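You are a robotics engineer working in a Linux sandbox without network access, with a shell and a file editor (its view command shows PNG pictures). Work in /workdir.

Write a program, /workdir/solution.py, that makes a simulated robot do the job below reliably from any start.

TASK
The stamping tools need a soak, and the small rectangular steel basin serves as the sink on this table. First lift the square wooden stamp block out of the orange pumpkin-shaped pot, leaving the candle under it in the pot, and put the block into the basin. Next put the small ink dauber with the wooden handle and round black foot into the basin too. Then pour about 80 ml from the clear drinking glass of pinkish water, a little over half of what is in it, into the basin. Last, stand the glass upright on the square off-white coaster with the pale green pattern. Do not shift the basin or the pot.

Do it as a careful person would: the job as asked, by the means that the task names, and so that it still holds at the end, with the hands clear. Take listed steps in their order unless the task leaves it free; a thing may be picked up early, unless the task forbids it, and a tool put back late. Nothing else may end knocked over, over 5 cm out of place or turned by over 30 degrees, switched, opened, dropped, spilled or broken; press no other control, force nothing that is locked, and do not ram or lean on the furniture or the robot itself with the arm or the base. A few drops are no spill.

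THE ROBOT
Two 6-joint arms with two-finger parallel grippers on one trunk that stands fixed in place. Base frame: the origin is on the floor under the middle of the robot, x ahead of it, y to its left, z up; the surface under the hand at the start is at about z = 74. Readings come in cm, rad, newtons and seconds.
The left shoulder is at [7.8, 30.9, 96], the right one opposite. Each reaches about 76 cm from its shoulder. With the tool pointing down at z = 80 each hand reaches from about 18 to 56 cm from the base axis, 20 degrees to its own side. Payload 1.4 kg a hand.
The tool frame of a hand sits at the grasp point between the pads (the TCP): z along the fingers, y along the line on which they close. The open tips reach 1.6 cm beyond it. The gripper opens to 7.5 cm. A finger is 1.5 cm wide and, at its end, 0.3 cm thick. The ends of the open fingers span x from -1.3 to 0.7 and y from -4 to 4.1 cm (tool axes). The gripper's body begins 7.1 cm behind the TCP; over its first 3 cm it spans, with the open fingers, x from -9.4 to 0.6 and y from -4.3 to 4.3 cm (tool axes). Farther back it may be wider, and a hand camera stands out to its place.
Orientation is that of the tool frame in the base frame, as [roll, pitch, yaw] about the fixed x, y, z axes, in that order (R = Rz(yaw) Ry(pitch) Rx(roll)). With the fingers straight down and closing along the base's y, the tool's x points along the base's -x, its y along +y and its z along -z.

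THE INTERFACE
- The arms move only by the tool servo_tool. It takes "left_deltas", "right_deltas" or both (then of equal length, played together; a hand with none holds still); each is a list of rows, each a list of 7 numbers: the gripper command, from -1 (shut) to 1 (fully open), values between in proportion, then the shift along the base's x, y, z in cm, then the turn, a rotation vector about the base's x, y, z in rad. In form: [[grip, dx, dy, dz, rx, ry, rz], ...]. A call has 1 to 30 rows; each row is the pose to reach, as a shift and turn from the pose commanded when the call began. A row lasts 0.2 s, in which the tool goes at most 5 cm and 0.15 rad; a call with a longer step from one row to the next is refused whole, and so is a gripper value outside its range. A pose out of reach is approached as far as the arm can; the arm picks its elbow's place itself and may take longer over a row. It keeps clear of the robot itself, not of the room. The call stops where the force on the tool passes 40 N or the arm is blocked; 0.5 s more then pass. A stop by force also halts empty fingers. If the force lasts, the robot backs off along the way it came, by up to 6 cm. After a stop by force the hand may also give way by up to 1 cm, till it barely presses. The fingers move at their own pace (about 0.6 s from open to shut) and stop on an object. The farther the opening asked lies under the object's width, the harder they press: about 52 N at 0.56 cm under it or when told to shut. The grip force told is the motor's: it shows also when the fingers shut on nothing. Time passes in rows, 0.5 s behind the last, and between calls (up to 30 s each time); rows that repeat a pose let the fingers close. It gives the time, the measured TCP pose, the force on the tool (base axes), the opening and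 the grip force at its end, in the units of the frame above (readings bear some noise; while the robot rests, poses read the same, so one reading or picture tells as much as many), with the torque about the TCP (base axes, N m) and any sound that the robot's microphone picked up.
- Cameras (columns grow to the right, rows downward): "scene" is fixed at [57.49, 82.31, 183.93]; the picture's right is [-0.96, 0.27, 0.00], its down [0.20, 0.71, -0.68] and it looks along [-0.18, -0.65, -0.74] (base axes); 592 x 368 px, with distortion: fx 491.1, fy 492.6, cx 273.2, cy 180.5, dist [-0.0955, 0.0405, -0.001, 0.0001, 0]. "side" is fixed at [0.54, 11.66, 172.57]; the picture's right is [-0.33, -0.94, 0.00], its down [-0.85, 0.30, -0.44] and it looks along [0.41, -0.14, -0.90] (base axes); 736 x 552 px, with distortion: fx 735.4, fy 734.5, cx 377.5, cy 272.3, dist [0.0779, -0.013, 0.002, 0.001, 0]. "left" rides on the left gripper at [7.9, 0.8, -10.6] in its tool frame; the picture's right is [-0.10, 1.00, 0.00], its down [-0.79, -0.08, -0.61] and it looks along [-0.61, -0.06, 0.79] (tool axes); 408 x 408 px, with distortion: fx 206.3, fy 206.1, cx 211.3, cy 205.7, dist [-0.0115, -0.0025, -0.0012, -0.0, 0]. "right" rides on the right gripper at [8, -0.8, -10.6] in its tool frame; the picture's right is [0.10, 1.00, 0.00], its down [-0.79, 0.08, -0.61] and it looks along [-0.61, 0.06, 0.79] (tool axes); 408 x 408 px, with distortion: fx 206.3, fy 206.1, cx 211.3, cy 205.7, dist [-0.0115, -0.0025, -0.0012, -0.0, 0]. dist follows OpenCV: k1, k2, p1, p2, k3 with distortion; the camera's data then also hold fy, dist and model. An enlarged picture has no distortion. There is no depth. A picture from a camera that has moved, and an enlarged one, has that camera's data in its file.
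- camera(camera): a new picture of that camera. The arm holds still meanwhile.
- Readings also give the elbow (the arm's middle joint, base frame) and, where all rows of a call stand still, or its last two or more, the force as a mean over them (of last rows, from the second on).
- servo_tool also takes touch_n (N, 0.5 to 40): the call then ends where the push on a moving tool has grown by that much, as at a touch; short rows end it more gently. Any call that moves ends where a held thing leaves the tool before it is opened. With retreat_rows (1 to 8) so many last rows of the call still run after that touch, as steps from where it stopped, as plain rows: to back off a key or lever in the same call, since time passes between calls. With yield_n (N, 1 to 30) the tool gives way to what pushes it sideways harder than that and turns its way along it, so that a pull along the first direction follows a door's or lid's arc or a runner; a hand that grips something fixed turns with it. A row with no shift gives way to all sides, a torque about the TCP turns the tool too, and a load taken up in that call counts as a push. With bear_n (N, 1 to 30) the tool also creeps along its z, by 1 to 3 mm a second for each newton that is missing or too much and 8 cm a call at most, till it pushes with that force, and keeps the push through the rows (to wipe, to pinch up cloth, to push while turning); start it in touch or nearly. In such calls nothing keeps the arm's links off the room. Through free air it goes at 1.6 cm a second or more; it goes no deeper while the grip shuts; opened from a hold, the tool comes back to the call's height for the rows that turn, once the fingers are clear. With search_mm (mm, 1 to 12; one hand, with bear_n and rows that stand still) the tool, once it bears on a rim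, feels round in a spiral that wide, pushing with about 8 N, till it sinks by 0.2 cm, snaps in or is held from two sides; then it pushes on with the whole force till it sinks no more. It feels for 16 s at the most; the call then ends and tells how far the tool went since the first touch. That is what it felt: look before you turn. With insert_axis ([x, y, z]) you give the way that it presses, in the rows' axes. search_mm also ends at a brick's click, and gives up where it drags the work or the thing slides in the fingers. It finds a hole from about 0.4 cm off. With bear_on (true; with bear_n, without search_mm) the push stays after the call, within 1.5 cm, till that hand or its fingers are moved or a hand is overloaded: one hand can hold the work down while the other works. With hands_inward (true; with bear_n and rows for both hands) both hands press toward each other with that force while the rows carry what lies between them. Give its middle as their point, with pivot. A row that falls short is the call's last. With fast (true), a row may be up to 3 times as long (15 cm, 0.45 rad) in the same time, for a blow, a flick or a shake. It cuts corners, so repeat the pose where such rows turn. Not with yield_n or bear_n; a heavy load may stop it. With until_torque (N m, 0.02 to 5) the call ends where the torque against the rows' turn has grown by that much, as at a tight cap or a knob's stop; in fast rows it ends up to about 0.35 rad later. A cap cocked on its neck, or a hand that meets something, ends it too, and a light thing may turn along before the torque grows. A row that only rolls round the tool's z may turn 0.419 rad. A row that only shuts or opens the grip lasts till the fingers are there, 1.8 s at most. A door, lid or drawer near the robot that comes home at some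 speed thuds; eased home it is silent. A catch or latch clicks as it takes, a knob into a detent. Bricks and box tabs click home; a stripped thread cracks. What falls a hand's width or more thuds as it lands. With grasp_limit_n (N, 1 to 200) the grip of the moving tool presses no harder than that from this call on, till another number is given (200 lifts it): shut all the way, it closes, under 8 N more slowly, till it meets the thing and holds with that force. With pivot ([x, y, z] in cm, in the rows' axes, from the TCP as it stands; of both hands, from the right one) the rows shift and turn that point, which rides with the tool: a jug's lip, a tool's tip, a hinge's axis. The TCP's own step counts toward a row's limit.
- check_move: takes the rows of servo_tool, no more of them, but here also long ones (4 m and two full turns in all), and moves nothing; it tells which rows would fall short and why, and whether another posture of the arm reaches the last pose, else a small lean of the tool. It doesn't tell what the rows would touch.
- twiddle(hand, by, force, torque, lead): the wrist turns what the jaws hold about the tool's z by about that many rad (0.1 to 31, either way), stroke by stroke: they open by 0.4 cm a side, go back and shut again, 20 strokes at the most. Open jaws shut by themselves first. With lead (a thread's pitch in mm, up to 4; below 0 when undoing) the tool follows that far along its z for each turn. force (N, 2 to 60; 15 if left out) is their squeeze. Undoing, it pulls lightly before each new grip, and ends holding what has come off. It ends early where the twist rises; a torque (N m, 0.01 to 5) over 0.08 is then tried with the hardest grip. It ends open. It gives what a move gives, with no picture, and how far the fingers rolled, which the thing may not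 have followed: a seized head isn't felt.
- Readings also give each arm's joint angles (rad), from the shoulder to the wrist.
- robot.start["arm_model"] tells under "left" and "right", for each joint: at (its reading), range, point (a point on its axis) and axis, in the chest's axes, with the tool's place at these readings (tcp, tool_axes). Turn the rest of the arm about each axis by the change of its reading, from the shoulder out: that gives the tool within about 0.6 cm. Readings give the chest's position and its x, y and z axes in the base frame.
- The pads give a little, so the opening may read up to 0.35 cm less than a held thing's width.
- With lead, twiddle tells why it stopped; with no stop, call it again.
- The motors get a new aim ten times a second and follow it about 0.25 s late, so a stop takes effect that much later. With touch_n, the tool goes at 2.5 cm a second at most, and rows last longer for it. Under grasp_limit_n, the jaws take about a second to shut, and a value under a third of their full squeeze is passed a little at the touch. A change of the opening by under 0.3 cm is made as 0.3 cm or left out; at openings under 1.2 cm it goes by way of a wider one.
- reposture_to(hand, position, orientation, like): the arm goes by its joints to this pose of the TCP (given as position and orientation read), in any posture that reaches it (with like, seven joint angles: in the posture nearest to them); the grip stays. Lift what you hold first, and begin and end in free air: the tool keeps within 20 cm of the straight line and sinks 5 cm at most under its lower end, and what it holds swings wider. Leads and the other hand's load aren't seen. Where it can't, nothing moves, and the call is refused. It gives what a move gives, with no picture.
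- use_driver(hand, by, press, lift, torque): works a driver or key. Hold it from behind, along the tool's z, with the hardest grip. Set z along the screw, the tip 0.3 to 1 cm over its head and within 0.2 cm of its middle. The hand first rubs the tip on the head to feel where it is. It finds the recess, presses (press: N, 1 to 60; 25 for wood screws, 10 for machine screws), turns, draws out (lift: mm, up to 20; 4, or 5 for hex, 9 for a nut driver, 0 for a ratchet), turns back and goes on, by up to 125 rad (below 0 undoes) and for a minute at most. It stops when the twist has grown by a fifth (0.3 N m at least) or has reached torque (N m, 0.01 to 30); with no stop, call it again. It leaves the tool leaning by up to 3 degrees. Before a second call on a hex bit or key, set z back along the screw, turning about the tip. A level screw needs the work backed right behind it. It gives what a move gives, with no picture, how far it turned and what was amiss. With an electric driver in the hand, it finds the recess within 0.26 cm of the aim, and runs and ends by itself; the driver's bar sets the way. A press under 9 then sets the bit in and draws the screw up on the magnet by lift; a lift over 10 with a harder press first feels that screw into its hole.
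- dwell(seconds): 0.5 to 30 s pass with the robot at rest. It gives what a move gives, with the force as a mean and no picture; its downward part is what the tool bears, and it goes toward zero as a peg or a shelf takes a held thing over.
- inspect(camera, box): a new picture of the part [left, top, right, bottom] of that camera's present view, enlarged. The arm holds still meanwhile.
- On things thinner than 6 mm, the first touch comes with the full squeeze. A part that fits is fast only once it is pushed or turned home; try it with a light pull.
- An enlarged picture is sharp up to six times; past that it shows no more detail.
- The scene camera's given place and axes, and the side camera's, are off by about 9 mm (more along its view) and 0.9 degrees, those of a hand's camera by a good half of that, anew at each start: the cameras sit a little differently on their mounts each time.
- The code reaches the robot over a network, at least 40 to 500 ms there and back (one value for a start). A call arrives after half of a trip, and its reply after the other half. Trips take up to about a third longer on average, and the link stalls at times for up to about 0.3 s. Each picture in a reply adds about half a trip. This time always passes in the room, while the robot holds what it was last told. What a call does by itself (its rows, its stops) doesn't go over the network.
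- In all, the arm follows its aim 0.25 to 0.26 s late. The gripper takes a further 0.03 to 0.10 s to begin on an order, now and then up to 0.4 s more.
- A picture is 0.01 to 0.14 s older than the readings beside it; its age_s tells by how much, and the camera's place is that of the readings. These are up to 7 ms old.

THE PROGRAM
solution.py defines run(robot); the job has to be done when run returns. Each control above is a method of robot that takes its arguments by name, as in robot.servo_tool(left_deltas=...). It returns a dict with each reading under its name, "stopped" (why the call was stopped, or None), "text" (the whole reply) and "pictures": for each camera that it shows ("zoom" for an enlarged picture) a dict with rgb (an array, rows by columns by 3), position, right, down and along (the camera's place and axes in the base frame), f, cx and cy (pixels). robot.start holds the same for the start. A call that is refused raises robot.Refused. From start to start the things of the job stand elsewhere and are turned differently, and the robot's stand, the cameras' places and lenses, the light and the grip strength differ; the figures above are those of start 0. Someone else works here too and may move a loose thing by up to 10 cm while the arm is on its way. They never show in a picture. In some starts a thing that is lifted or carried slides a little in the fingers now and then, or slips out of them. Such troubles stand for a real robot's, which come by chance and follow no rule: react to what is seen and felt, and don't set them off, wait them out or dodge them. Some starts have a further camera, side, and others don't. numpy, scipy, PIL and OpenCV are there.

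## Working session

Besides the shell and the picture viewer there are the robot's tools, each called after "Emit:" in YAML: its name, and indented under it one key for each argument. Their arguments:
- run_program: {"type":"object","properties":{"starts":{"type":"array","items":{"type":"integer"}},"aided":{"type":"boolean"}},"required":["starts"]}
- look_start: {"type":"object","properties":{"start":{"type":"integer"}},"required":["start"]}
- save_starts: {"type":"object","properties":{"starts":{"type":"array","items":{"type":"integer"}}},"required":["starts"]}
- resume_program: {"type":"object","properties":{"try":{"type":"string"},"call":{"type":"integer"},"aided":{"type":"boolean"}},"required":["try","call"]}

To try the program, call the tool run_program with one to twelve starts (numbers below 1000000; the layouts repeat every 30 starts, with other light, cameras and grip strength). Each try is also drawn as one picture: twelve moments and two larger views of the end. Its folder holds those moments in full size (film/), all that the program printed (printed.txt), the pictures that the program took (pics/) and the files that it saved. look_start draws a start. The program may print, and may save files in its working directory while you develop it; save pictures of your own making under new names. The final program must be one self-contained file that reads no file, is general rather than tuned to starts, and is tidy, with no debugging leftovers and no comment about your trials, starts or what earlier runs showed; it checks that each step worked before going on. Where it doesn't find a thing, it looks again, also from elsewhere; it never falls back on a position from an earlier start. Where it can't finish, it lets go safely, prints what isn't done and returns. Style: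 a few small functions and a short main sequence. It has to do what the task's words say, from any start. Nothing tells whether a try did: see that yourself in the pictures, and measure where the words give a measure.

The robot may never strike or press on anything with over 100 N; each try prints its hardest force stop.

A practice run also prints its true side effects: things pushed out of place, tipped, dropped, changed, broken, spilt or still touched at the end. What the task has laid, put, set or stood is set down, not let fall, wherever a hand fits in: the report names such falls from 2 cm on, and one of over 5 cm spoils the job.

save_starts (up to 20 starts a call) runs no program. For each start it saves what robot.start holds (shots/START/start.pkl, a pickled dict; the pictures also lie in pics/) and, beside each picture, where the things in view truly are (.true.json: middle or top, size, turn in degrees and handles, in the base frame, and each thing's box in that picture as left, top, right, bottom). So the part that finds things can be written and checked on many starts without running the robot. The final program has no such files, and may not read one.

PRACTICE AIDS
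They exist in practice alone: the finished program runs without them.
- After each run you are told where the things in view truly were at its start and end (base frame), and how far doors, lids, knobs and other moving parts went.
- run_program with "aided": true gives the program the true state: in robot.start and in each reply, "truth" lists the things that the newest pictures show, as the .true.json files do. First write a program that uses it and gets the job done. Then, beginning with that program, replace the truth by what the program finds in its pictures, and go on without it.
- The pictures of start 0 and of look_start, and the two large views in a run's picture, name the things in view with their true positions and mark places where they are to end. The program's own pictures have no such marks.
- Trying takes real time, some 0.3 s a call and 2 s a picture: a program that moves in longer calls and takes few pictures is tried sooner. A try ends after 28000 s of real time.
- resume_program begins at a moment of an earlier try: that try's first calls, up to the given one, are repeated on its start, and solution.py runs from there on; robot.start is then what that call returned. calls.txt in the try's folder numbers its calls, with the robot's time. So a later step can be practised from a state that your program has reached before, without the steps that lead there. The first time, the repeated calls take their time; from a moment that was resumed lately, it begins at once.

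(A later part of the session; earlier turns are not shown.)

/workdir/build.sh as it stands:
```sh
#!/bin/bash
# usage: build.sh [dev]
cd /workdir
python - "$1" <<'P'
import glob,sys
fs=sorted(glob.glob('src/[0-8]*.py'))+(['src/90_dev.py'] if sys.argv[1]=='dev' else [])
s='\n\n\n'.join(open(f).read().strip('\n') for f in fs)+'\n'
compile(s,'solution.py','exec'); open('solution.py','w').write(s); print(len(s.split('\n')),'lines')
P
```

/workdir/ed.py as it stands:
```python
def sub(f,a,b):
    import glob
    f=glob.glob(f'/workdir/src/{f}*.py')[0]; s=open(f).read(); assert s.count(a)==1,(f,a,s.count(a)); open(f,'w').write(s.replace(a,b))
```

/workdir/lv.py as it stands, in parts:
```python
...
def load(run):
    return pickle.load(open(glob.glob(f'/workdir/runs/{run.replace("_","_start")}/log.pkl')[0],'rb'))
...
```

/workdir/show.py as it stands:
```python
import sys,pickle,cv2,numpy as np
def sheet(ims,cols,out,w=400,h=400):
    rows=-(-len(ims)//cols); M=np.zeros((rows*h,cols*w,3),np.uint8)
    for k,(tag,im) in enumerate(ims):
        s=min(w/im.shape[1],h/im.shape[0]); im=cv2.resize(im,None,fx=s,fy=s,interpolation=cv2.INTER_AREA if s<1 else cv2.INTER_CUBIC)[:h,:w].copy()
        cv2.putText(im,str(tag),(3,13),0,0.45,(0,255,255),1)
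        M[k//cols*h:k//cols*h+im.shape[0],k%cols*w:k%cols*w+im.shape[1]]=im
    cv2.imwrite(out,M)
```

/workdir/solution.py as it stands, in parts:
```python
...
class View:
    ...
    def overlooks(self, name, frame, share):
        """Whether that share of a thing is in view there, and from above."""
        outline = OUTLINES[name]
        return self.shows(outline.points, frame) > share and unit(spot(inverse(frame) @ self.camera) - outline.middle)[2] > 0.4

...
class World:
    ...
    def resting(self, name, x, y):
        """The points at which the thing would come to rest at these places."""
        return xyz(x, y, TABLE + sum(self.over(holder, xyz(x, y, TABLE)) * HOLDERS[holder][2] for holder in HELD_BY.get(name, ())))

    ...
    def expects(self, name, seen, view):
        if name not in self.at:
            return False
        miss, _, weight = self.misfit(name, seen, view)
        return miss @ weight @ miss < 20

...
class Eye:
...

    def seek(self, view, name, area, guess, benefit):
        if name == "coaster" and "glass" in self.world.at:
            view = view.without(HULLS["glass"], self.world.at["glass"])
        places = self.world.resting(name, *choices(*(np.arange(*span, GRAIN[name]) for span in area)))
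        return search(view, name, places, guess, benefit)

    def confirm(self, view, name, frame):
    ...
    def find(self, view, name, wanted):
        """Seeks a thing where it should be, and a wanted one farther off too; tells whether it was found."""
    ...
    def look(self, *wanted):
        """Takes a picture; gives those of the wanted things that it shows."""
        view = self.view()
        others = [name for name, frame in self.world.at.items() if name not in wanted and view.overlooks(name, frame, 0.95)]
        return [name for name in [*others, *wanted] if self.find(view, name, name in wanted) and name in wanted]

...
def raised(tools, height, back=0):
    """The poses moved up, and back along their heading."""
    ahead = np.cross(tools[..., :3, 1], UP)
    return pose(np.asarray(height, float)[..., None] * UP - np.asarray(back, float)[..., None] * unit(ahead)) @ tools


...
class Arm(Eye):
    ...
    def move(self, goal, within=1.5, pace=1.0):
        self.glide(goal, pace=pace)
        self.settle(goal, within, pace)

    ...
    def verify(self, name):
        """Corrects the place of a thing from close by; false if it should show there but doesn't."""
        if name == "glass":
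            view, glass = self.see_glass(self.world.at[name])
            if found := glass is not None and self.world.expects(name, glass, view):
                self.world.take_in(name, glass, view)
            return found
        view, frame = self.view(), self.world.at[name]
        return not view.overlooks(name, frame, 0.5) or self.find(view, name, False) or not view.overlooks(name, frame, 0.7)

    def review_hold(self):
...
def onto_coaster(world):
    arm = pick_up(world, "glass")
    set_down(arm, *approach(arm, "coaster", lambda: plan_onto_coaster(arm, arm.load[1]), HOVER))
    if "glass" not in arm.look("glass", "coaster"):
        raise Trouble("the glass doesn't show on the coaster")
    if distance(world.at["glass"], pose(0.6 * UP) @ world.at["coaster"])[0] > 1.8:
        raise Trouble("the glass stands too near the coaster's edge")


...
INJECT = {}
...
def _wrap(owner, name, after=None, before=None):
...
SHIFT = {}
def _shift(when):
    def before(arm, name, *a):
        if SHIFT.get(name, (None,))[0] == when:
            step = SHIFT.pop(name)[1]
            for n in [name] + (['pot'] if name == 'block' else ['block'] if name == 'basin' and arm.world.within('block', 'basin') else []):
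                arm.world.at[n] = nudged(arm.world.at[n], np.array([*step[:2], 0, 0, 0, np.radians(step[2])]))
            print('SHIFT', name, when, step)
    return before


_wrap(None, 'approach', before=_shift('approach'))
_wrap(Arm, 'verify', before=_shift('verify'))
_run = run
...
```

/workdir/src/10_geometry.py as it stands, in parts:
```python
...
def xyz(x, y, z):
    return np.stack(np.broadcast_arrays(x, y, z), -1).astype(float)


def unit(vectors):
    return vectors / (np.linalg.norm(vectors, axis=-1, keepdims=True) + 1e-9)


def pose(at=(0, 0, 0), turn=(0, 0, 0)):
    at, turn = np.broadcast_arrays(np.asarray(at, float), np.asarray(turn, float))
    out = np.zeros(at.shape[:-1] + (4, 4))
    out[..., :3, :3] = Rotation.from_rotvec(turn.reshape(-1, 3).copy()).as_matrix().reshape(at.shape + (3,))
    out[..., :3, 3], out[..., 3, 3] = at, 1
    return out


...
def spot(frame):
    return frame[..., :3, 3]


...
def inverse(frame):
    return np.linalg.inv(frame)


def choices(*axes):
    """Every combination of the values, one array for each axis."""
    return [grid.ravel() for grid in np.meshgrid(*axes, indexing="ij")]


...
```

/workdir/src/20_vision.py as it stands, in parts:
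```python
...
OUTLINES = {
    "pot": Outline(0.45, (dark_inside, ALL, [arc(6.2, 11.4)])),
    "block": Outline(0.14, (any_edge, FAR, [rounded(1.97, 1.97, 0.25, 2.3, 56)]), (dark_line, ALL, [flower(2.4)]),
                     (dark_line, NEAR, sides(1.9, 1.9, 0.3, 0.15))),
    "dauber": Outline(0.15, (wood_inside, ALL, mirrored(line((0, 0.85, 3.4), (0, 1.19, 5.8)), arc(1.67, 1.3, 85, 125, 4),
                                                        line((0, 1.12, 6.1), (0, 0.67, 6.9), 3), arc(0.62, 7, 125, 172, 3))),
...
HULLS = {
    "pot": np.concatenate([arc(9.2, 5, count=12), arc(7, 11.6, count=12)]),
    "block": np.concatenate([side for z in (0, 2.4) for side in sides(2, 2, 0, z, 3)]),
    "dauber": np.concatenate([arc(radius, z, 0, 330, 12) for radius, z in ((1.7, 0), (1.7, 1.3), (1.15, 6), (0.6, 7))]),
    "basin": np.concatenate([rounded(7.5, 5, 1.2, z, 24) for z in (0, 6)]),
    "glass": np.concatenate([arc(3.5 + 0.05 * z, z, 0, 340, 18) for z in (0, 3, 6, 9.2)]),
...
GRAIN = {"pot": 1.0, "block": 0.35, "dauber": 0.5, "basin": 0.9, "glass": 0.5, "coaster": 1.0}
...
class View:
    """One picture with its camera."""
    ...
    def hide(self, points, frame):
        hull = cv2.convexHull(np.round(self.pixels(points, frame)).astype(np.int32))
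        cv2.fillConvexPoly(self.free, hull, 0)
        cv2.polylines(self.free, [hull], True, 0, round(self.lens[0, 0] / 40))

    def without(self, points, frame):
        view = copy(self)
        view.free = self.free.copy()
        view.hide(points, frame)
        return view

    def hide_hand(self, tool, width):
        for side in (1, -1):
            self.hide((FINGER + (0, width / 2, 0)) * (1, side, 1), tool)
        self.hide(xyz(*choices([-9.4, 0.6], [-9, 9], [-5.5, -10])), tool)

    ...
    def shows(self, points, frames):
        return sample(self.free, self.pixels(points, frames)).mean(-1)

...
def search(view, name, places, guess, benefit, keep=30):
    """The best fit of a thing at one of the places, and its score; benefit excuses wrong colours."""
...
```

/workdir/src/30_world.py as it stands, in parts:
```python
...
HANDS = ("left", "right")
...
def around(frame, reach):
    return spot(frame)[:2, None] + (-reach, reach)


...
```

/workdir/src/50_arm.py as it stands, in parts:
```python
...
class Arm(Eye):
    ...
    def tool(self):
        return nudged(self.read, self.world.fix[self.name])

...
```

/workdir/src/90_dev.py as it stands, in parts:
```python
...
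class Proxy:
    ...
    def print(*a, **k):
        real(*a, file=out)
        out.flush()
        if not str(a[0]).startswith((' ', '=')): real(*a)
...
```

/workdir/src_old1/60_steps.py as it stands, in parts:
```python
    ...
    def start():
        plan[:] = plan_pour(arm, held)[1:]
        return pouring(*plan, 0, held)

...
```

```bash
cd /workdir && for r in 018_start31 018_start33 018_start37 015_start16 015_start19 015_start21 015_start22 015_start24 015_start25; do echo $r; awk '/== onto_coaster/{p=1} p' runs/$r/log.txt | grep -e coaster -e '==' -e ' glass  ' | grep -v -e take -e '== pick' -e '== onto' -e '== approach' | cut -c1-100 | sed 's/  */ /g'; done
```

```text
018_start31
 162 r coaster 0.81 ( 38.9 -23.5 73.8 y 3 t 1) true( 38.7 -23.2 74.0 y -86 t 0)
 162 r coaster 0.81 ( 38.9 -23.5 73.8 y 3 t 1) true( 38.7 -23.2 74.0 y -86 t 0)
 163 r Z coaster 0.88 ( 38.9 -23.4 73.8 y 3 t 1) true( 38.7 -23.2 74.0 y -86 t 0)
SHIFT coaster verify (6, 7, 20)
== set_down cpu 75
 178 r glass 0.46 ( 44.0 -16.4 74.8 y-150 t 6) true( 44.7 -15.5 73.9 y-105 t 6)
 178 r glass 0.43 ( 44.1 -16.4 74.8 y-154 t 6) true( 44.7 -15.5 73.9 y-105 t 6)
 179 r Z glass 0.54 ( 44.1 -16.4 74.8 y-151 t 6) true( 44.7 -15.5 73.9 y-105 t 6)
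 178 r coaster 0.08 ( 42.1 -14.6 74.4 y 82 t 0) true( 38.7 -23.2 74.0 y -86 t 0)
 178 r coaster 0.02 ( 41.2 -24.2 73.8 y 51 t 0) true( 38.7 -23.2 74.0 y -86 t 0)
== let_go cpu 78
018_start33
 156 r coaster 0.79 ( 31.9 -29.6 73.8 y 1 t 1) true( 32.2 -28.3 74.0 y -89 t 0)
 156 r coaster 0.79 ( 31.9 -29.6 73.8 y 2 t 1) true( 32.2 -28.3 74.0 y -89 t 0)
 157 r Z coaster 0.86 ( 31.9 -29.5 73.8 y 1 t 2) true( 32.2 -28.3 74.0 y -89 t 0)
SHIFT coaster verify (6, 7, 20)
 159 r coaster 0.08 ( 39.1 -19.2 75.2 y 92 t 0) true( 32.2 -28.3 74.0 y -89 t 0)
== set_down cpu 74
 171 r glass 0.56 ( 39.5 -21.3 74.2 y-163 t 2) true( 38.6 -21.5 73.9 y 141 t 6)
 171 r glass 0.47 ( 39.5 -21.3 74.2 y-163 t 2) true( 38.6 -21.5 73.9 y 141 t 6)
 172 r Z glass 0.65 ( 39.5 -21.2 74.2 y-164 t 1) true( 38.6 -21.5 73.9 y 141 t 6)
 171 r coaster 0.15 ( 40.4 -21.2 73.9 y 48 t 0) true( 32.2 -28.3 74.0 y -89 t 0)
 171 r coaster 0.04 ( 40.0 -20.6 73.3 y 9 t 0) true( 32.2 -28.3 74.0 y -89 t 0)
== let_go cpu 76
018_start37
 149 r coaster 0.86 ( 39.9 -26.5 73.2 y 26 t 0) true( 40.1 -25.5 74.0 y -64 t 0)
 149 r coaster 0.86 ( 39.9 -26.5 73.2 y 26 t 1) true( 40.1 -25.5 74.0 y -64 t 0)
 150 r Z coaster 0.89 ( 39.8 -26.5 73.3 y 26 t 1) true( 40.1 -25.5 74.0 y -64 t 0)
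SHIFT coaster verify (6, 7, 20)
== set_down cpu 79
 165 r glass 0.61 ( 46.3 -19.9 74.6 y-162 t 0) true( 46.0 -18.6 74.0 y 108 t 0)
 165 r glass 0.55 ( 46.3 -19.9 74.6 y-162 t 0) true( 46.0 -18.6 74.0 y 108 t 0)
 166 r Z glass 0.73 ( 46.3 -19.8 74.6 y-163 t 0) true( 46.0 -18.6 74.0 y 108 t 0)
 165 r coaster 0.12 ( 47.5 -22.5 74.3 y 124 t 0) true( 40.0 -25.5 74.0 y -64 t 0)
 165 r coaster 0.23 ( 40.6 -26.6 74.2 y 27 t 0) true( 40.0 -25.5 74.0 y -64 t 0)
== let_go cpu 81
015_start16
 149 r coaster 0.81 ( 39.0 -22.9 73.9 y 22 t 1) true( 38.7 -22.9 74.0 y -67 t 0)
 149 r coaster 0.81 ( 39.0 -22.9 73.9 y 22 t 1) true( 38.7 -22.9 74.0 y -67 t 0)
 150 r Z coaster 0.86 ( 38.9 -22.8 74.0 y 22 t 1) true( 38.7 -22.9 74.0 y -67 t 0)
 152 r coaster 0.69 ( 38.8 -23.0 73.8 y 23 t 1) true( 38.7 -22.9 74.0 y -67 t 0)
== set_down cpu 49
 164 r glass 0.68 ( 39.3 -22.9 74.8 y-164 t 2) true( 39.6 -22.9 74.6 y 88 t 0)
 164 r glass 0.54 ( 39.3 -22.9 74.8 y-159 t 2) true( 39.6 -22.9 74.6 y 88 t 0)
 165 r Z glass 0.76 ( 39.3 -22.9 74.8 y-163 t 2) true( 39.6 -22.9 74.6 y 88 t 0)
 164 r coaster 0.50 ( 39.5 -22.5 74.1 y 111 t 1) true( 38.7 -22.9 74.0 y -67 t 0)
 164 r coaster 0.26 ( 39.4 -22.5 74.2 y 20 t 1) true( 38.7 -22.9 74.0 y -67 t 0)
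 166 r Z coaster 0.50 ( 39.7 -22.3 73.4 y 114 t 0) true( 38.7 -22.9 74.0 y -67 t 0)
== let_go cpu 51
015_start19
 144 r coaster 0.83 ( 42.7 -35.1 73.7 y 20 t 1) true( 42.1 -34.2 74.0 y -70 t 0)
 144 r coaster 0.83 ( 42.7 -35.1 73.7 y 20 t 1) true( 42.1 -34.2 74.0 y -70 t 0)
 145 r Z coaster 0.87 ( 42.5 -35.1 73.8 y 21 t 1) true( 42.1 -34.2 74.0 y -70 t 0)
== set_down cpu 49
 159 r glass 0.77 ( 43.0 -33.4 74.4 y 164 t 0) true( 42.6 -34.6 74.6 y 111 t 0)
 159 r glass 0.71 ( 43.0 -33.4 74.4 y 165 t 0) true( 42.6 -34.6 74.6 y 111 t 0)
 160 r Z glass 0.80 ( 42.9 -33.3 74.5 y 166 t 1) true( 42.6 -34.6 74.6 y 111 t 0)
 159 r coaster 0.54 ( 42.8 -32.9 73.6 y 20 t 2) true( 42.1 -34.2 74.0 y -70 t 0)
 159 r coaster 0.34 ( 42.9 -32.9 73.6 y 20 t 2) true( 42.1 -34.2 74.0 y -70 t 0)
 161 r Z coaster 0.61 ( 42.7 -32.9 73.7 y 20 t 1) true( 42.1 -34.2 74.0 y -70 t 0)
== let_go cpu 50
015_start21
 143 r coaster 0.84 ( 41.6 -20.5 73.9 y 40 t 1) true( 40.8 -19.4 74.0 y 40 t 0)
 143 r coaster 0.84 ( 41.6 -20.5 73.9 y 40 t 1) true( 40.8 -19.4 74.0 y 40 t 0)
 144 r Z coaster 0.89 ( 41.6 -20.5 74.0 y 40 t 1) true( 40.8 -19.4 74.0 y 40 t 0)
== set_down cpu 50
 158 r glass 0.59 ( 42.1 -19.5 74.7 y-156 t 1) true( 41.8 -19.6 74.6 y-159 t 0)
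 158 r glass 0.39 ( 42.1 -19.5 74.7 y-157 t 0) true( 41.8 -19.6 74.6 y-159 t 0)
 159 r Z glass 0.67 ( 42.1 -19.5 74.7 y-156 t 0) true( 41.8 -19.6 74.6 y-159 t 0)
 158 r coaster 0.56 ( 41.6 -18.9 73.4 y 41 t 1) true( 41.0 -19.4 74.0 y 40 t 0)
 158 r coaster 0.36 ( 41.6 -18.9 73.5 y 40 t 0) true( 41.0 -19.4 74.0 y 40 t 0)
 160 r Z coaster 0.58 ( 41.5 -19.0 73.6 y 40 t 1) true( 41.0 -19.4 74.0 y 40 t 0)
== let_go cpu 53
015_start22
 149 l coaster 0.82 ( 38.9 -22.4 74.7 y 53 t 2) true( 39.3 -21.7 74.0 y-127 t 0)
 149 l coaster 0.82 ( 38.9 -22.4 74.7 y 53 t 2) true( 39.3 -21.7 74.0 y-127 t 0)
 150 l Z coaster 0.87 ( 38.9 -22.2 74.9 y 53 t 2) true( 39.3 -21.7 74.0 y-127 t 0)
== set_down cpu 51
 163 l glass 0.62 ( 40.2 -22.0 74.7 y 114 t 1) true( 40.1 -21.5 74.6 y-144 t 0)
 163 l glass 0.62 ( 40.2 -22.0 74.7 y 113 t 1) true( 40.1 -21.5 74.6 y-144 t 0)
 164 l Z glass 0.77 ( 40.2 -22.0 74.8 y 114 t 1) true( 40.1 -21.5 74.6 y-144 t 0)
 163 l coaster 0.51 ( 39.3 -22.5 73.8 y 54 t 2) true( 39.3 -21.7 74.0 y-127 t 0)
 163 l coaster 0.25 ( 39.3 -22.6 73.7 y 55 t 2) true( 39.3 -21.7 74.0 y-127 t 0)
 165 l Z coaster 0.56 ( 39.3 -22.4 73.9 y 54 t 2) true( 39.3 -21.7 74.0 y-127 t 0)
== let_go cpu 53
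015_start24
 155 r coaster 0.84 ( 50.1 -17.9 73.8 y 0 t 2) true( 49.4 -17.1 74.0 y 0 t 0)
 155 r coaster 0.84 ( 50.1 -17.9 73.8 y 0 t 2) true( 49.4 -17.1 74.0 y 0 t 0)
 156 r Z coaster 0.88 ( 50.1 -17.8 73.8 y 1 t 2) true( 49.4 -17.1 74.0 y 0 t 0)
== set_down cpu 48
 171 r glass 0.61 ( 50.2 -17.3 74.6 y-152 t 1) true( 50.2 -16.9 74.6 y 171 t 0)
 171 r glass 0.61 ( 50.2 -17.4 74.6 y-157 t 1) true( 50.2 -16.9 74.6 y 171 t 0)
 172 r Z glass 0.80 ( 50.1 -17.3 74.7 y-156 t 1) true( 50.2 -16.9 74.6 y 171 t 0)
 171 r coaster 0.53 ( 51.2 -17.0 72.5 y 84 t 2) true( 49.4 -17.1 74.0 y 0 t 0)
 171 r coaster 0.24 ( 50.7 -17.1 73.0 y 85 t 2) true( 49.4 -17.1 74.0 y 0 t 0)
 173 r Z coaster 0.53 ( 49.6 -17.3 73.8 y 91 t 1) true( 49.4 -17.1 74.0 y 0 t 0)
== let_go cpu 50
015_start25
 140 r coaster 0.80 ( 36.9 -10.7 73.7 y 85 t 0) true( 36.9 -10.6 74.0 y -5 t 0)
 140 r coaster 0.80 ( 36.9 -10.6 73.7 y -5 t 0) true( 36.9 -10.6 74.0 y -5 t 0)
 141 r Z coaster 0.86 ( 36.8 -10.7 73.7 y 85 t 1) true( 36.9 -10.6 74.0 y -5 t 0)
== set_down cpu 50
 154 r glass 0.60 ( 37.0 -10.5 75.0 y-150 t 0) true( 37.5 -10.8 74.6 y 35 t 0)
 154 r glass 0.54 ( 37.0 -10.5 75.0 y-150 t 0) true( 37.5 -10.8 74.6 y 35 t 0)
 155 r Z glass 0.67 ( 37.0 -10.5 75.1 y-154 t 0) true( 37.5 -10.8 74.6 y 35 t 0)
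 154 r coaster 0.53 ( 36.5 -9.9 73.7 y 173 t 0) true( 36.9 -10.6 74.0 y -5 t 0)
 154 r coaster 0.23 ( 36.5 -9.9 73.7 y 83 t 1) true( 36.9 -10.6 74.0 y -5 t 0)
 156 r Z coaster 0.57 ( 36.5 -9.9 73.8 y -98 t 1) true( 36.9 -10.6 74.0 y -5 t 0)
== let_go cpu 52
```

```bash
cd /workdir && cat > g3.py <<'E'
from dev import *
import re
# visible share and score at the verify moments
for d in sorted(glob.glob(sys.argv[1])):
    L=pickle.load(open(d+'/log.pkl','rb')); o=d[5:]
    for i,e in enumerate(L):
        if e['step'] and e['step'].startswith('approach') and (i+1==len(L) or L[i+1]['step']!=e['step']) and e['picture']['f']<210:
            name=e['step'].split()[1]
            v=View(e['picture']); v.camera=e['camera']; v.white=e['white']; tool=v.camera@inverse(e['mount']); v.hide_hand(tool,e['width'])
            if e['load']: v.hide(HULLS[e['load'][0]],tool@e['load'][1])
            f=e['at'][name]; sh=v.shows(OUTLINES[name].points,f)
            sc=lambda f:search(v,name,xyz(*choices(*(np.arange(*s,GRAIN[name]) for s in around(f,2))),spot(f)[2]),f,0.8)[1]
            # the same picture with the belief 7 cm off, for the score of a miss
            o+=' | %s %.2f e%.2f s%.2f'%(name[:3],sh,unit(spot(inverse(f)@v.camera)-OUTLINES[name].middle)[2],sc(f))
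    print(o,flush=True)
E
python g3.py 'runs/01[45]*'
```

```text
014_start12 | bas 0.57 e0.66 s0.51
014_start14 | bas 0.67 e0.74 s0.69 | bas 0.49 e0.73 s0.40
014_start15 | bas 0.58 e0.74 s0.62 | bas 0.36 e0.69 s0.28 | bas 0.35 e0.72 s0.27
014_start16 | blo 1.00 e0.08 s0.28 | bas 0.68 e0.38 s0.52
014_start17 | bas 0.54 e0.78 s0.63 | bas 0.23 e0.69 s0.22
014_start18 | bas 0.55 e0.75 s0.37
015_start16 | blo 1.00 e0.76 s0.68 | bas 0.61 e0.84 s0.76 | dau 1.00 e0.76 s0.87 | bas 0.82 e0.75 s0.84 | bas 0.63 e0.78 s0.49 | coa 0.69 e0.81 s0.69
015_start19 | blo 1.00 e0.36 s0.60 | bas 0.91 e0.48 s0.50 | dau 1.00 e0.55 s0.87 | bas 0.74 e0.65 s0.65 | bas 0.37 e0.76 s0.38 | coa 0.38 e0.73 s0.45
015_start21 | blo 1.00 e0.51 s0.71 | bas 0.84 e0.58 s0.62 | dau 1.00 e0.58 s0.65 | bas 0.90 e0.64 s0.64 | bas 0.41 e0.75 s0.35 | coa 0.45 e0.72 s0.58
015_start22 | blo 1.00 e0.38 s0.23 | bas 0.83 e0.46 s0.43 | dau 1.00 e0.43 s0.88 | bas 0.85 e0.49 s0.58 | bas 0.28 e0.59 s0.30 | coa 0.38 e0.68 s0.45
015_start24 | blo 1.00 e0.56 s0.75 | bas 0.78 e0.54 s0.81 | dau 1.00 e0.62 s0.88 | bas 0.66 e0.74 s0.58 | bas 0.17 e0.69 s0.21 | coa 0.20 e0.65 s0.21
015_start25 | blo 1.00 e0.75 s0.85 | bas 0.77 e0.74 s0.84 | dau 1.00 e0.76 s0.88 | bas 0.76 e0.72 s0.73 | bas 0.47 e0.75 s0.51 | coa 0.47 e0.75 s0.60
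```

```bash
cd /workdir && cat > g4.py <<'E'
from dev import *
from multiprocessing import Pool
def mk(e):
    v=View(e['picture']); v.camera=e['camera']; v.white=e['white']; tool=v.camera@inverse(e['mount']); v.hide_hand(tool,e['width'])
    if e['load']: v.hide(HULLS[e['load'][0]],tool@e['load'][1])
    return v
def grid(area): return xyz(*choices(*(np.arange(*s,1.) for s in area)),74)
def one(d):
    L=pickle.load(open(d+'/log.pkl','rb')); o=d[5:]; fal=[]
    for i,e in enumerate(L):
        if e['picture']['f']>210 or 'coaster' not in e['at'] or e['white'] is None or e['eye'] not in HANDS: continue
        v=mk(e); f=e['at']['coaster']
        if i%3==0: fal.append(search(v.without(HULLS['coaster'],f),'coaster',grid([(28,68),(-46,36)]),pose(),0)[1])
    e=[e for e in L if e['picture']['f']<210][-1]
    if e['step'].startswith('set_down') and 'glass' in e['at']:
        z=L[-1]
        for e in (e,z):
            v=mk(e).without(HULLS['glass'],e['at']['glass']); f=e['at']['coaster']
            o+=' share %.2f near %.2f wide %.2f |'%(v.shows(OUTLINES['coaster'].points,f),search(v,'coaster',grid(around(f,3)),f,0.8)[1],search(v,'coaster',grid(around(f,13)),f,0)[1])
    return o+' false %.2f'%max(fal,default=0)
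for o in Pool(2).imap(one,sorted(glob.glob(sys.argv[1]))): print(o,flush=True)
E
python g4.py 'runs/01[458]*'
```

```text
014_start12 share 0.28 near 0.29 wide 0.07 | share 0.32 near 0.31 wide 0.10 | false 0.53
014_start14 share 0.37 near 0.40 wide 0.21 | share 0.40 near 0.45 wide 0.23 | false 0.05
014_start15 share 0.32 near 0.30 wide 0.16 | share 0.32 near 0.36 wide 0.23 | false 0.65
014_start16 share 0.20 near 0.22 wide 0.10 | share 0.20 near 0.22 wide 0.10 | false 0.03
014_start17 share 0.49 near 0.51 wide 0.35 | share 0.50 near 0.57 wide 0.38 | false 0.14
014_start18 share 0.24 near 0.22 wide 0.07 | share 0.25 near 0.25 wide 0.08 | false 0.29
015_start16 share 0.31 near 0.32 wide 0.22 | share 0.32 near 0.37 wide 0.35 | false 0.04
015_start19 share 0.28 near 0.34 wide 0.28 | share 0.30 near 0.43 wide 0.35 | false 0.07
015_start21 share 0.40 near 0.45 wide 0.42 | share 0.40 near 0.50 wide 0.47 | false 0.12
015_start22 share 0.38 near 0.38 wide 0.20 | share 0.38 near 0.43 wide 0.28 | false 0.12
015_start24 share 0.38 near 0.39 wide 0.20 | share 0.38 near 0.39 wide 0.29 | false 0.14
015_start25 share 0.40 near 0.41 wide 0.28 | share 0.40 near 0.46 wide 0.31 | false 0.11
018_start31 share 0.35 near 0.07 wide 0.03 | share 0.38 near 0.09 wide 0.03 | false 0.74
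018_start33 share 0.17 near 0.05 wide 0.01 | share 0.20 near 0.06 wide 0.01 | false 0.61
018_start35 share 0.35 near 0.07 wide 0.02 | share 0.39 near 0.10 wide 0.04 | false 0.72
018_start37 share 0.65 near 0.11 wide 0.27 | share 0.65 near 0.13 wide 0.21 | false 0.07
```

```bash
cd /workdir && python - <<'E'
from ed import sub
sub('30','''    def seek(self, view, name, area, guess, benefit):
        if name == "coaster" and "glass" in self.world.at:
            view = view.without(HULLS["glass"], self.world.at["glass"])
        places = self.world.resting(name, *choices(*(np.arange(*span, GRAIN[name]) for span in area)))
        return search(view, name, places, guess, benefit)
''','''    def unblocked(self, view, name):
        """The coaster is sought only round the glass, which bends the sight of it."""
        if name == "coaster" and "glass" in self.world.at:
            return view.without(HULLS["glass"], self.world.at["glass"])
        return view

    def seek(self, view, name, area, guess, benefit):
        places = self.world.resting(name, *choices(*(np.arange(*span, GRAIN[name]) for span in area)))
        return search(self.unblocked(view, name), name, places, guess, benefit)
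''')
sub('50','''        view, frame = self.view(), self.world.at[name]
        return not view.overlooks(name, frame, 0.5) or self.find(view, name, False) or not view.overlooks(name, frame, 0.7)
''','''        view, frame = self.unblocked(self.view(), name), self.world.at[name]
        if not view.overlooks(name, frame, 0.15) or self.find(view, name, False):
            return True
        seen, score = self.seek(view, name, around(frame, 1.5), frame, 0.8)
        return score > 0.55 * view.shows(OUTLINES[name].points, frame) and self.world.expects(name, seen, view)
''')
sub('60','''    if "glass" not in arm.look("glass", "coaster"):
''','''    if not arm.look("glass") or not arm.verify("coaster"):
''')
sub('90','''            print('SHIFT', name, when, step)
''','''            print('SHIFT', name, when, step)
            if when == 'verify':
                arm.move(raised(arm.tool, 4))
                arm.move(pose((*step[:2], 0)) @ arm.tool)
                arm.move(raised(arm.tool, -4))
''')
sub('90','''_wrap(Arm, 'verify', before=_shift('verify'))''','''_wrap(Arm, 'verify', lambda r, arm, name: r or print('verify failed', name), _shift('verify'))''')
E
./build.sh dev && cat >> solution.py <<'E'
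_run2 = run
def run(robot):
    k = int(round([t for t in robot.start['truth'] if t['name'] == 'cleaner tank'][0]['centre'][1]))
    if k == 0:
        SHIFT.update(dauber=('verify', (-8, -3, 0)), glass=('verify', (2, -8, 0)), coaster=('verify', (-2, -9, 30)))
    elif k == -8:
        SHIFT.update(block=('verify', (-2, 8, 25)), dauber=('verify', (1, -5, 0)), glass=('verify', (-8, -4, 0)), coaster=('verify', (6, -7, 20)))
    elif k == -6:
        SHIFT.update(basin=('verify', (-5, 3, 10)), dauber=('approach', (-6, 7, 0)), glass=('verify', (3, 3, 0)), coaster=('approach', (3, -9, 20)))
    else:
        INJECT.update(block='mid')
    _run2(robot)
E
```

```text
1418 lines
```

Emit:
run_program:
  starts: [31,33,35,37]
  aided: true

```text
start 31: the program ran to its end; ended at 302 s after 191 calls; force stops 0; side effects: none; picture: runs/019_start31/film.png
truly, at the start (base frame, cm): flower rubber stamp middle [42.0, 20.0, 82.7], turned 0.0 degrees; cleaner tank middle [50.0, 0.0, 77.0], turned 0.0 degrees; ink dauber middle [49.0, -8.6, 77.5], turned -46.0 degrees; dye cup middle [50.6, -25.8, 78.6], turned -131.0 degrees; coaster blank middle [38.7, -23.2, 74.3], turned -86.0 degrees; pumpkin bowl middle [42.0, 20.0, 79.8], turned 0.0 degrees; pillar candle middle [42.0, 20.0, 78.0], turned 0.0 degrees; stamp set middle [64.8, -27.4, 119.1], turned -90.0 degrees; folder wallet middle [63.8, -1.2, 116.7], turned -90.0 degrees; right paper tower top drawer middle [45.7, -25.3, 61.2], slid to 0.0 (shut 0.0, open 27.0)
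truly, at the end (base frame, cm): flower rubber stamp middle [45.0, -1.4, 77.0], turned 2.0 degrees; cleaner tank middle [50.0, 0.0, 77.0], turned 0.0 degrees; ink dauber middle [52.9, 1.0, 77.9], turned -90.0 degrees; dye cup middle [39.5, -23.2, 79.2], turned -126.0 degrees; coaster blank middle [38.7, -23.2, 74.3], turned -86.0 degrees; pumpkin bowl middle [42.0, 20.0, 79.8], turned 0.0 degrees; pillar candle middle [42.0, 20.0, 78.0], turned 0.0 degrees; stamp set middle [64.8, -40.2, 119.1], turned -90.0 degrees
truly, parts that move: right paper tower top drawer slides from 0 (shut) to 270 (open) mm: 0 at the start, 0 to 0 on the way, 0 at the end; left paper tower top drawer slides from 0 (shut) to 270 (open) mm: 0 at the start, 0 to 0 on the way, 0 at the end; left paper tower fifth drawer slides from 0 (shut) to 270 (open) mm: 0 at the start, 0 to 0 on the way, 0 at the end; right paper tower sixth drawer slides from 0 (shut) to 270 (open) mm: 0 at the start, 0 to 0 on the way, 0 at the end; stamping platform lid turns from 0 (shut) to 125 (open) degrees: -0 at the start, -0 to -0 on the way, -0 at the end
SHIFT dauber verify (-8, -3, 0)
verify failed dauber
Setback: the dauber is not where it was
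SHIFT glass verify (2, -8, 0)
verify failed glass
Setback: the glass is not where it was
water 132 (0.85)
tilt 64.4 -> 64.8
water 61 (1.29)
tilt 67.1 -> 67.4
water 45 (1.22)
SHIFT coaster verify (-2, -9, 30)
verify failed coaster
Setback: the coaster is not where it was
Done, with 87 ml poured.
end clock 302 cpu 73 widths [3.92, 2.2, 0.55]

start 33: the program ran to its end; ended at 373 s after 230 calls; force stops 0; side effects: none; picture: runs/019_start33/film.png
truly, at the start (base frame, cm): flower rubber stamp middle [42.0, 15.0, 82.7], turned 0.0 degrees; cleaner tank middle [47.6, -7.7, 77.0], turned -110.0 degrees; ink dauber middle [32.5, -14.4, 77.5], turned 1.0 degrees; dye cup middle [56.3, -28.5, 78.6], turned -158.0 degrees; coaster blank middle [32.2, -28.3, 74.3], turned -89.0 degrees; pumpkin bowl middle [42.0, 15.0, 79.8], turned 0.0 degrees; pillar candle middle [42.0, 15.0, 78.0], turned 0.0 degrees; stamp set middle [64.8, -32.4, 119.1], turned -90.0 degrees; right paper tower top drawer middle [45.7, -30.3, 61.2], slid to 0.0 (shut 0.0, open 27.0); folder wallet middle [63.8, -6.2, 116.7], turned -90.0 degrees; stamp set middle [64.8, -45.2, 119.1], turned -90.0 degrees
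truly, at the end (base frame, cm): flower rubber stamp middle [48.8, -5.7, 77.0], turned 70.0 degrees; cleaner tank middle [47.6, -7.7, 77.0], turned -110.0 degrees; ink dauber middle [47.4, -11.7, 77.9], turned 22.0 degrees; dye cup middle [32.2, -28.3, 79.2], turned 113.0 degrees; coaster blank middle [32.2, -28.3, 74.3], turned -89.0 degrees; pumpkin bowl middle [42.0, 15.0, 79.8], turned 0.0 degrees; pillar candle middle [42.0, 15.0, 78.0], turned 0.0 degrees; stamp set middle [64.8, -45.2, 119.1], turned -90.0 degrees; stamp set middle [64.8, -32.4, 119.1], turned -90.0 degrees
truly, parts that move: right paper tower top drawer slides from 0 (shut) to 270 (open) mm: 0 at the start, 0 to 0 on the way, 0 at the end; left paper tower top drawer slides from 0 (shut) to 270 (open) mm: 0 at the start, 0 to 0 on the way, 0 at the end; left paper tower fifth drawer slides from 0 (shut) to 270 (open) mm: 0 at the start, 0 to 0 on the way, 0 at the end; right paper tower sixth drawer slides from 0 (shut) to 270 (open) mm: 0 at the start, 0 to 0 on the way, 0 at the end; right paper tower fifth drawer slides from 0 (shut) to 270 (open) mm: 0 at the start, 0 to 0 on the way, 0 at the end; stamping platform lid turns from 0 (shut) to 125 (open) degrees: -0 at the start, -0 to -0 on the way, -0 at the end
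SHIFT block verify (-2, 8, 25)
verify failed block
Setback: the block is not where it was
SHIFT dauber verify (1, -5, 0)
verify failed dauber
Setback: the dauber is not where it was
SHIFT glass verify (-8, -4, 0)
verify failed glass
Setback: the glass is not where it was
MOVED dye cup 129 [ 56.2 -28.6  78.6] [ 55.  -28.6  78.9]
water 136 (0.97)
tilt 63.3 -> 63.8
water 70 (0.97)
tilt 66.9 -> 66.5
water 63 (1.07)
tilt 68.0 -> 67.8
water 63 (1.18)
tilt 69.3 -> 70.1
water 54 (1.29)
SHIFT coaster verify (6, -7, 20)
verify failed coaster
Setback: the coaster is not where it was
Done, with 82 ml poured.
end clock 373 cpu 84 widths [3.91, 2.25, 0.57]

start 35: the program ran to its end; ended at 384 s after 228 calls; force stops 0; side effects: none; picture: runs/019_start35/film.png
truly, at the start (base frame, cm): flower rubber stamp middle [42.0, 15.0, 82.7], turned 0.0 degrees; cleaner tank middle [50.0, -5.7, 77.0], turned 10.0 degrees; ink dauber middle [44.9, -15.6, 77.5], turned -95.0 degrees; dye cup middle [50.4, -30.1, 78.6], turned 155.0 degrees; coaster blank middle [33.9, -16.7, 74.3], turned 90.0 degrees; pumpkin bowl middle [42.0, 15.0, 79.8], turned 0.0 degrees; pillar candle middle [42.0, 15.0, 78.0], turned 0.0 degrees; folder wallet middle [63.8, -6.2, 116.7], turned -90.0 degrees; stamp set middle [64.8, -32.4, 119.1], turned -90.0 degrees
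truly, at the end (base frame, cm): flower rubber stamp middle [45.3, -8.1, 76.9], turned 9.0 degrees; cleaner tank middle [50.0, -5.7, 77.0], turned 10.0 degrees; ink dauber middle [52.8, -4.3, 77.9], turned -65.0 degrees; dye cup middle [34.0, -17.0, 79.2], turned -144.0 degrees; coaster blank middle [34.1, -17.0, 74.3], turned 90.0 degrees; pumpkin bowl middle [42.0, 15.0, 79.8], turned 0.0 degrees; pillar candle middle [42.0, 15.0, 78.0], turned 0.0 degrees; stamp set middle [64.8, -45.2, 119.1], turned -90.0 degrees; stamp set middle [64.8, -32.4, 119.1], turned -90.0 degrees
truly, parts that move: left paper tower top drawer slides from 0 (shut) to 270 (open) mm: 0 at the start, 0 to 0 on the way, 0 at the end; left paper tower fifth drawer slides from 0 (shut) to 270 (open) mm: 0 at the start, 0 to 0 on the way, 0 at the end; right paper tower top drawer slides from 0 (shut) to 270 (open) mm: 0 at the start, 0 to 0 on the way, 0 at the end; stamping platform lid turns from 0 (shut) to 125 (open) degrees: -0 at the start, -0 to -0 on the way, -0 at the end; right paper tower sixth drawer slides from 0 (shut) to 270 (open) mm: 0 at the start, 0 to 0 on the way, 0 at the end
SHIFT basin verify (-5, 3, 10)
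verify failed basin
Setback: the basin is not where it was
SHIFT dauber approach (-6, 7, 0)
Setback: the dauber is not where it was
SHIFT glass verify (3, 3, 0)
verify failed glass
Setback: the glass is not where it was
water 140 (1.05)
tilt 62.5 -> 63.1
water 55 (1.15)
SHIFT coaster approach (3, -9, 20)
Setback: the coaster is not where it was
verify failed coaster
Setback: the glass doesn't show on the coaster
Done, with 84 ml poured.
end clock 384 cpu 102 widths [3.91, 2.18, 0.62, 0.56]

start 37: the program ran to its end; ended at 364 s after 145 calls; force stops 0; side effects: none; picture: runs/019_start37/film.png
truly, at the start (base frame, cm): flower rubber stamp middle [42.0, 15.0, 82.7], turned 0.0 degrees; cleaner tank middle [52.7, -6.7, 77.0], turned 105.0 degrees; ink dauber middle [41.3, -14.6, 77.5], turned 165.0 degrees; dye cup middle [59.7, -35.2, 78.6], turned 14.0 degrees; coaster blank middle [40.1, -25.5, 74.3], turned -64.0 degrees; pumpkin bowl middle [42.0, 15.0, 79.8], turned 0.0 degrees; pillar candle middle [42.0, 15.0, 78.0], turned 0.0 degrees; stamp set middle [64.8, -32.4, 119.1], turned -90.0 degrees; folder wallet middle [63.8, -6.2, 116.7], turned -90.0 degrees; right paper tower top drawer middle [45.7, -30.3, 61.2], slid to 0.0 (shut 0.0, open 27.0); stamp set middle [64.8, -45.2, 119.1], turned -90.0 degrees; note block middle [67.8, 2.0, 81.1], turned -90.0 degrees
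truly, at the end (base frame, cm): flower rubber stamp middle [34.2, -16.7, 75.2], turned -163.0 degrees; cleaner tank middle [52.7, -6.7, 77.0], turned 105.0 degrees; ink dauber middle [41.3, -14.6, 77.5], turned 165.0 degrees; dye cup middle [59.7, -35.2, 78.6], turned 14.0 degrees; coaster blank middle [40.1, -25.5, 74.3], turned -64.0 degrees; pumpkin bowl middle [42.0, 15.0, 79.8], turned 0.0 degrees; pillar candle middle [42.0, 15.0, 78.0], turned 0.0 degrees; stamp set middle [64.8, -45.2, 119.1], turned -90.0 degrees; stamp set middle [64.8, -32.4, 119.1], turned -90.0 degrees
truly, parts that move: right paper tower top drawer slides from 0 (shut) to 270 (open) mm: 0 at the start, 0 to 0 on the way, 0 at the end; left paper tower top drawer slides from 0 (shut) to 270 (open) mm: 0 at the start, 0 to 0 on the way, 0 at the end; left paper tower fifth drawer slides from 0 (shut) to 270 (open) mm: 0 at the start, 0 to 0 on the way, 0 at the end; right paper tower sixth drawer slides from 0 (shut) to 270 (open) mm: 0 at the start, 0 to 0 on the way, 0 at the end
INJECT mid block
Setback: the block slipped out of the fingers
Setback: not found: block
Setback: not found: block
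Setback: not found: block
Setback: not found: block
Setback: not found: block
Not done: the block into the basin, the dauber into the basin, the pouring, the glass onto the coaster.
end clock 364 cpu 135 widths [3.91]
```

```bash
cd /workdir && awk '/== onto_coaster/{p=1} p' runs/019_start35/log.txt | grep -e coaster -e '==' -e ' glass  ' -e fit | grep -v -e '== pick' -e '== onto' | cut -c1-130 | sed 's/  */ /g' | sed -n 10,32p; awk '/== close_on glass/{p=1} p' runs/019_start33/log.txt | grep -v -e take -e held | sed 's/fix\[.*//' | head -14; cat lv.py; python - <<'E'
import pickle
L=pickle.load(open('/workdir/runs/019_start37/log.pkl','rb'))
print([(i,e['n'],e['eye'][0],round(e['picture']['f']),[(f[0][:3],round(f[2],2)) for f in e['found'] if f[0]=='block']) for i,e in enumerate(L)][10:26])
E
```

```text
 162 r coaster 0.10 ( 33.8 -27.8 74.5 y 90 t 1) true( 33.9 -16.7 74.0 y 90 t 0)
 162 r coaster 0.66 ( 33.0 -16.6 74.1 y -0 t 2) true( 33.9 -16.7 74.0 y 90 t 0)
 163 r Z coaster 0.73 ( 32.9 -16.5 74.2 y 1 t 3) true( 33.9 -16.7 74.0 y 90 t 0)
 take coaster chi 83.3 miss [ 3.98 -10.09 0.27]
Setback: the coaster is not where it was
== approach coaster cpu 74
 167 r coaster 0.76 ( 31.2 -15.9 74.7 y 1 t 5) true( 33.9 -16.7 74.0 y 90 t 0)
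 167 r coaster 0.75 ( 31.2 -16.0 74.7 y 1 t 6) true( 33.9 -16.7 74.0 y 90 t 0)
 168 r Z coaster 0.82 ( 31.1 -15.8 74.7 y 91 t 5) true( 33.9 -16.7 74.0 y 90 t 0)
 take coaster chi 4.4 miss [ 1.81 -0.82 -0.55]
 170 r coaster 0.45 ( 33.3 -16.2 73.3 y 88 t 1) true( 33.9 -16.7 74.0 y 90 t 0)
 170 r coaster 0.45 ( 33.3 -16.5 73.3 y 88 t 0) true( 33.9 -16.7 74.0 y 90 t 0)
== set_down cpu 76
 172 fit 0.80 moved 0.38 6.0 rim [-0.45 3.62 0.07] pitch 45.7 roll 0.5 ( 31.5 -16.3 78.9 y-150 t 8) true( 31.5 -16.1 78.6
 182 r glass 0.66 ( 32.2 -17.4 74.5 y-109 t 2) true( 32.4 -15.4 74.6 y-140 t 0)
 182 r glass 0.48 ( 32.2 -17.4 74.5 y-109 t 2) true( 32.4 -15.4 74.6 y-140 t 0)
 183 r Z glass 0.72 ( 32.2 -17.4 74.6 y-109 t 2) true( 32.4 -15.4 74.6 y-140 t 0)
 184 r coaster 0.21 ( 33.8 -19.1 73.8 y 87 t 0) true( 33.9 -16.7 74.0 y 90 t 0)
 184 r coaster 0.21 ( 33.7 -17.3 73.9 y -1 t 0) true( 33.9 -16.7 74.0 y 90 t 0)
verify failed coaster
Setback: the glass doesn't show on the coaster
== approach glass cpu 96
 187 l glass 0.58 ( 32.1 -15.6 75.3 y 115 t 1) true( 32.4 -15.4 74.6 y-140 t 0)
== close_on glass cpu 64
  123 t205 r  2 ( 52.4 -29.6  86.0 h  91 p 21) -> ( 52.4 -29.5  86.0 h  91 p 21) d[0.02 0.05 0.01] w3.80 F[-6.  0. -0.] 
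  124 t207 r  4 ( 52.4 -29.1  83.2 h  90 p 20) -> ( 52.7 -29.1  83.5 h  90 p 20) d[0.24 0.04 0.32] w3.80 F[-0. -1.  3.] 
  125 t208 r  3 ( 52.4 -29.1  81.4 h  90 p 20) -> ( 52.4 -29.1  81.2 h  90 p 20) d[-0.04  0.04 -0.1 ] w3.80 F[-6. -0.  1.] 
     127 fit 0.69 moved 0.36 2.1 rim [-1.06 -3.62 -1.47] pitch 18.4 roll 1.6 ( 56.2 -28.3  73.8 y-165 t  2) true( 56.3 -28.5  74.0 y-158 t  0)
  128 t210 r  2 ( 52.5 -29.0  81.4 h  90 p 20) -> ( 52.4 -29.0  81.3 h  90 p 20) d[-0.02 -0.01 -0.12] w0.57 F[-6.  0.  1.] 
MOVED dye cup 129 [ 56.2 -28.6  78.6] [ 55.  -28.6  78.9]
  129 t211 r  2 ( 52.4 -29.0  83.1 h  90 p 20) -> ( 51.4 -29.0  81.8 h  90 p 20) d[-1.06  0.   -1.3 ] w0.57 F[-9. -1. -5.] 
  130 t212 r  2 ( 52.4 -29.0  83.6 h  90 p 20) -> ( 52.1 -29.1  82.4 h  90 p 19) d[-0.39 -0.11 -1.11] w0.57 F[-5.  0. -5.] 
  131 t213 r  2 ( 52.4 -29.0  84.2 h  90 p 20) -> ( 52.5 -29.1  83.8 h  90 p 19) d[ 0.04 -0.07 -0.46] w0.57 F[-3.  0. -6.] 
     133 fit 0.80 moved 0.13 1.7 rim [-1.01 -3.56 -1.61] pitch 18.4 roll 1.5 ( 56.1 -28.5  76.4 y-165 t  1) true( 56.1 -28.6  76.2 y-159 t  1)
== approach basin cpu 65
  135 t224 r 39 ( 43.8 -12.4  99.6 h  -0 p 18) -> ( 44.9 -11.9 101.1 h   0 p 14) d[1.04 0.57 1.49] w0.57 F[-11.  -5. -10.] 
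  136 t225 r  2 ( 43.8 -12.4  99.6 h  -0 p 18) -> ( 43.8 -12.5  99.0 h  -0 p 17) d[-0.08 -0.07 -0.62] w0.57 F[10.  5.  0.] 
# usage: lv.py out run:n,n,n run:n ... : sheet of logged pictures with the fits drawn
from dev import *
def load(run):
    return pickle.load(open(glob.glob(f'/workdir/runs/{run.replace("_","_start")}/log.pkl')[0],'rb'))
def view_from(e,mask=True):
    v=View(e['picture']); v.camera=e['camera']; v.white=e['white']
    if mask and e['width'] is not None:
        tool=v.camera@inverse(e['mount']); v.hide_hand(tool,e['width'])
        if e['load']: v.hide(HULLS[e['load'][0]],tool@e['load'][1])
    return v
if __name__=='__main__':
  ims=[]
  for a in sys.argv[2:]:
    r,ns=a.split(':'); ns=ns.split(',')
    for e in load(r):
        if ns==['all'] or str(e['n']) in ns:
            v=view_from(e); im=v.rgb[...,::-1].copy()
            for name,f,s,cam in e['found']:
                v.camera=cam
                if s>0.15: draw(v,OUTLINES[name],f,im,(0,0,255) if s>SIGHTING[name][0] else (255,0,0))
            if e['load']:
                v.camera=e['camera']; draw(v,OUTLINES[e['load'][0]],v.camera@inverse(e['mount'])@e['load'][1],im,(0,255,0))
            ims.append((f"{r}:{e['n']} {e['eye'][0]} {e['step']}",im))
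  c=min(len(ims),3 if len(ims)<10 else 4); sheet(ims,c,sys.argv[1],*([408,408] if c<4 else [340,340]))
[(10, 17, 'r', 198, []), (11, 18, 'r', 804, [('blo', np.float64(0.79))]), (12, 20, 'r', 206, [('blo', np.float64(0.62))]), (13, 35, 'r', 206, [('blo', np.float64(0.06)), ('blo', np.float64(0.07))]), (14, 37, 'r', 206, [('blo', np.float64(0.06)), ('blo', np.float64(0.13))]), (15, 39, 'r', 206, [('blo', np.float64(0.08)), ('blo', np.float64(0.17))]), (16, 41, 'r', 206, [('blo', np.float64(0.07)), ('blo', np.float64(0.18))]), (17, 43, 'r', 206, [('blo', np.float64(0.07)), ('blo', np.float64(0.17))]), (18, 45, 'r', 206, [('blo', np.float64(0.17))]), (19, 48, 'l', 206, [('blo', np.float64(0.22))]), (20, 51, 'r', 206, [('blo', np.float64(0.07))]), (21, 53, 'r', 206, [('blo', np.float64(0.24))]), (22, 54, 's', 735, [('blo', np.float64(0.17))]), (23, 55, 's', 455, [('blo', np.float64(0.26))]), (24, 57, 'r', 206, [('blo', np.float64(0.06)), ('blo', np.float64(0.06))]), (25, 59, 'r', 206, [('blo', np.float64(0.07)), ('blo', np.float64(0.13))])]
```

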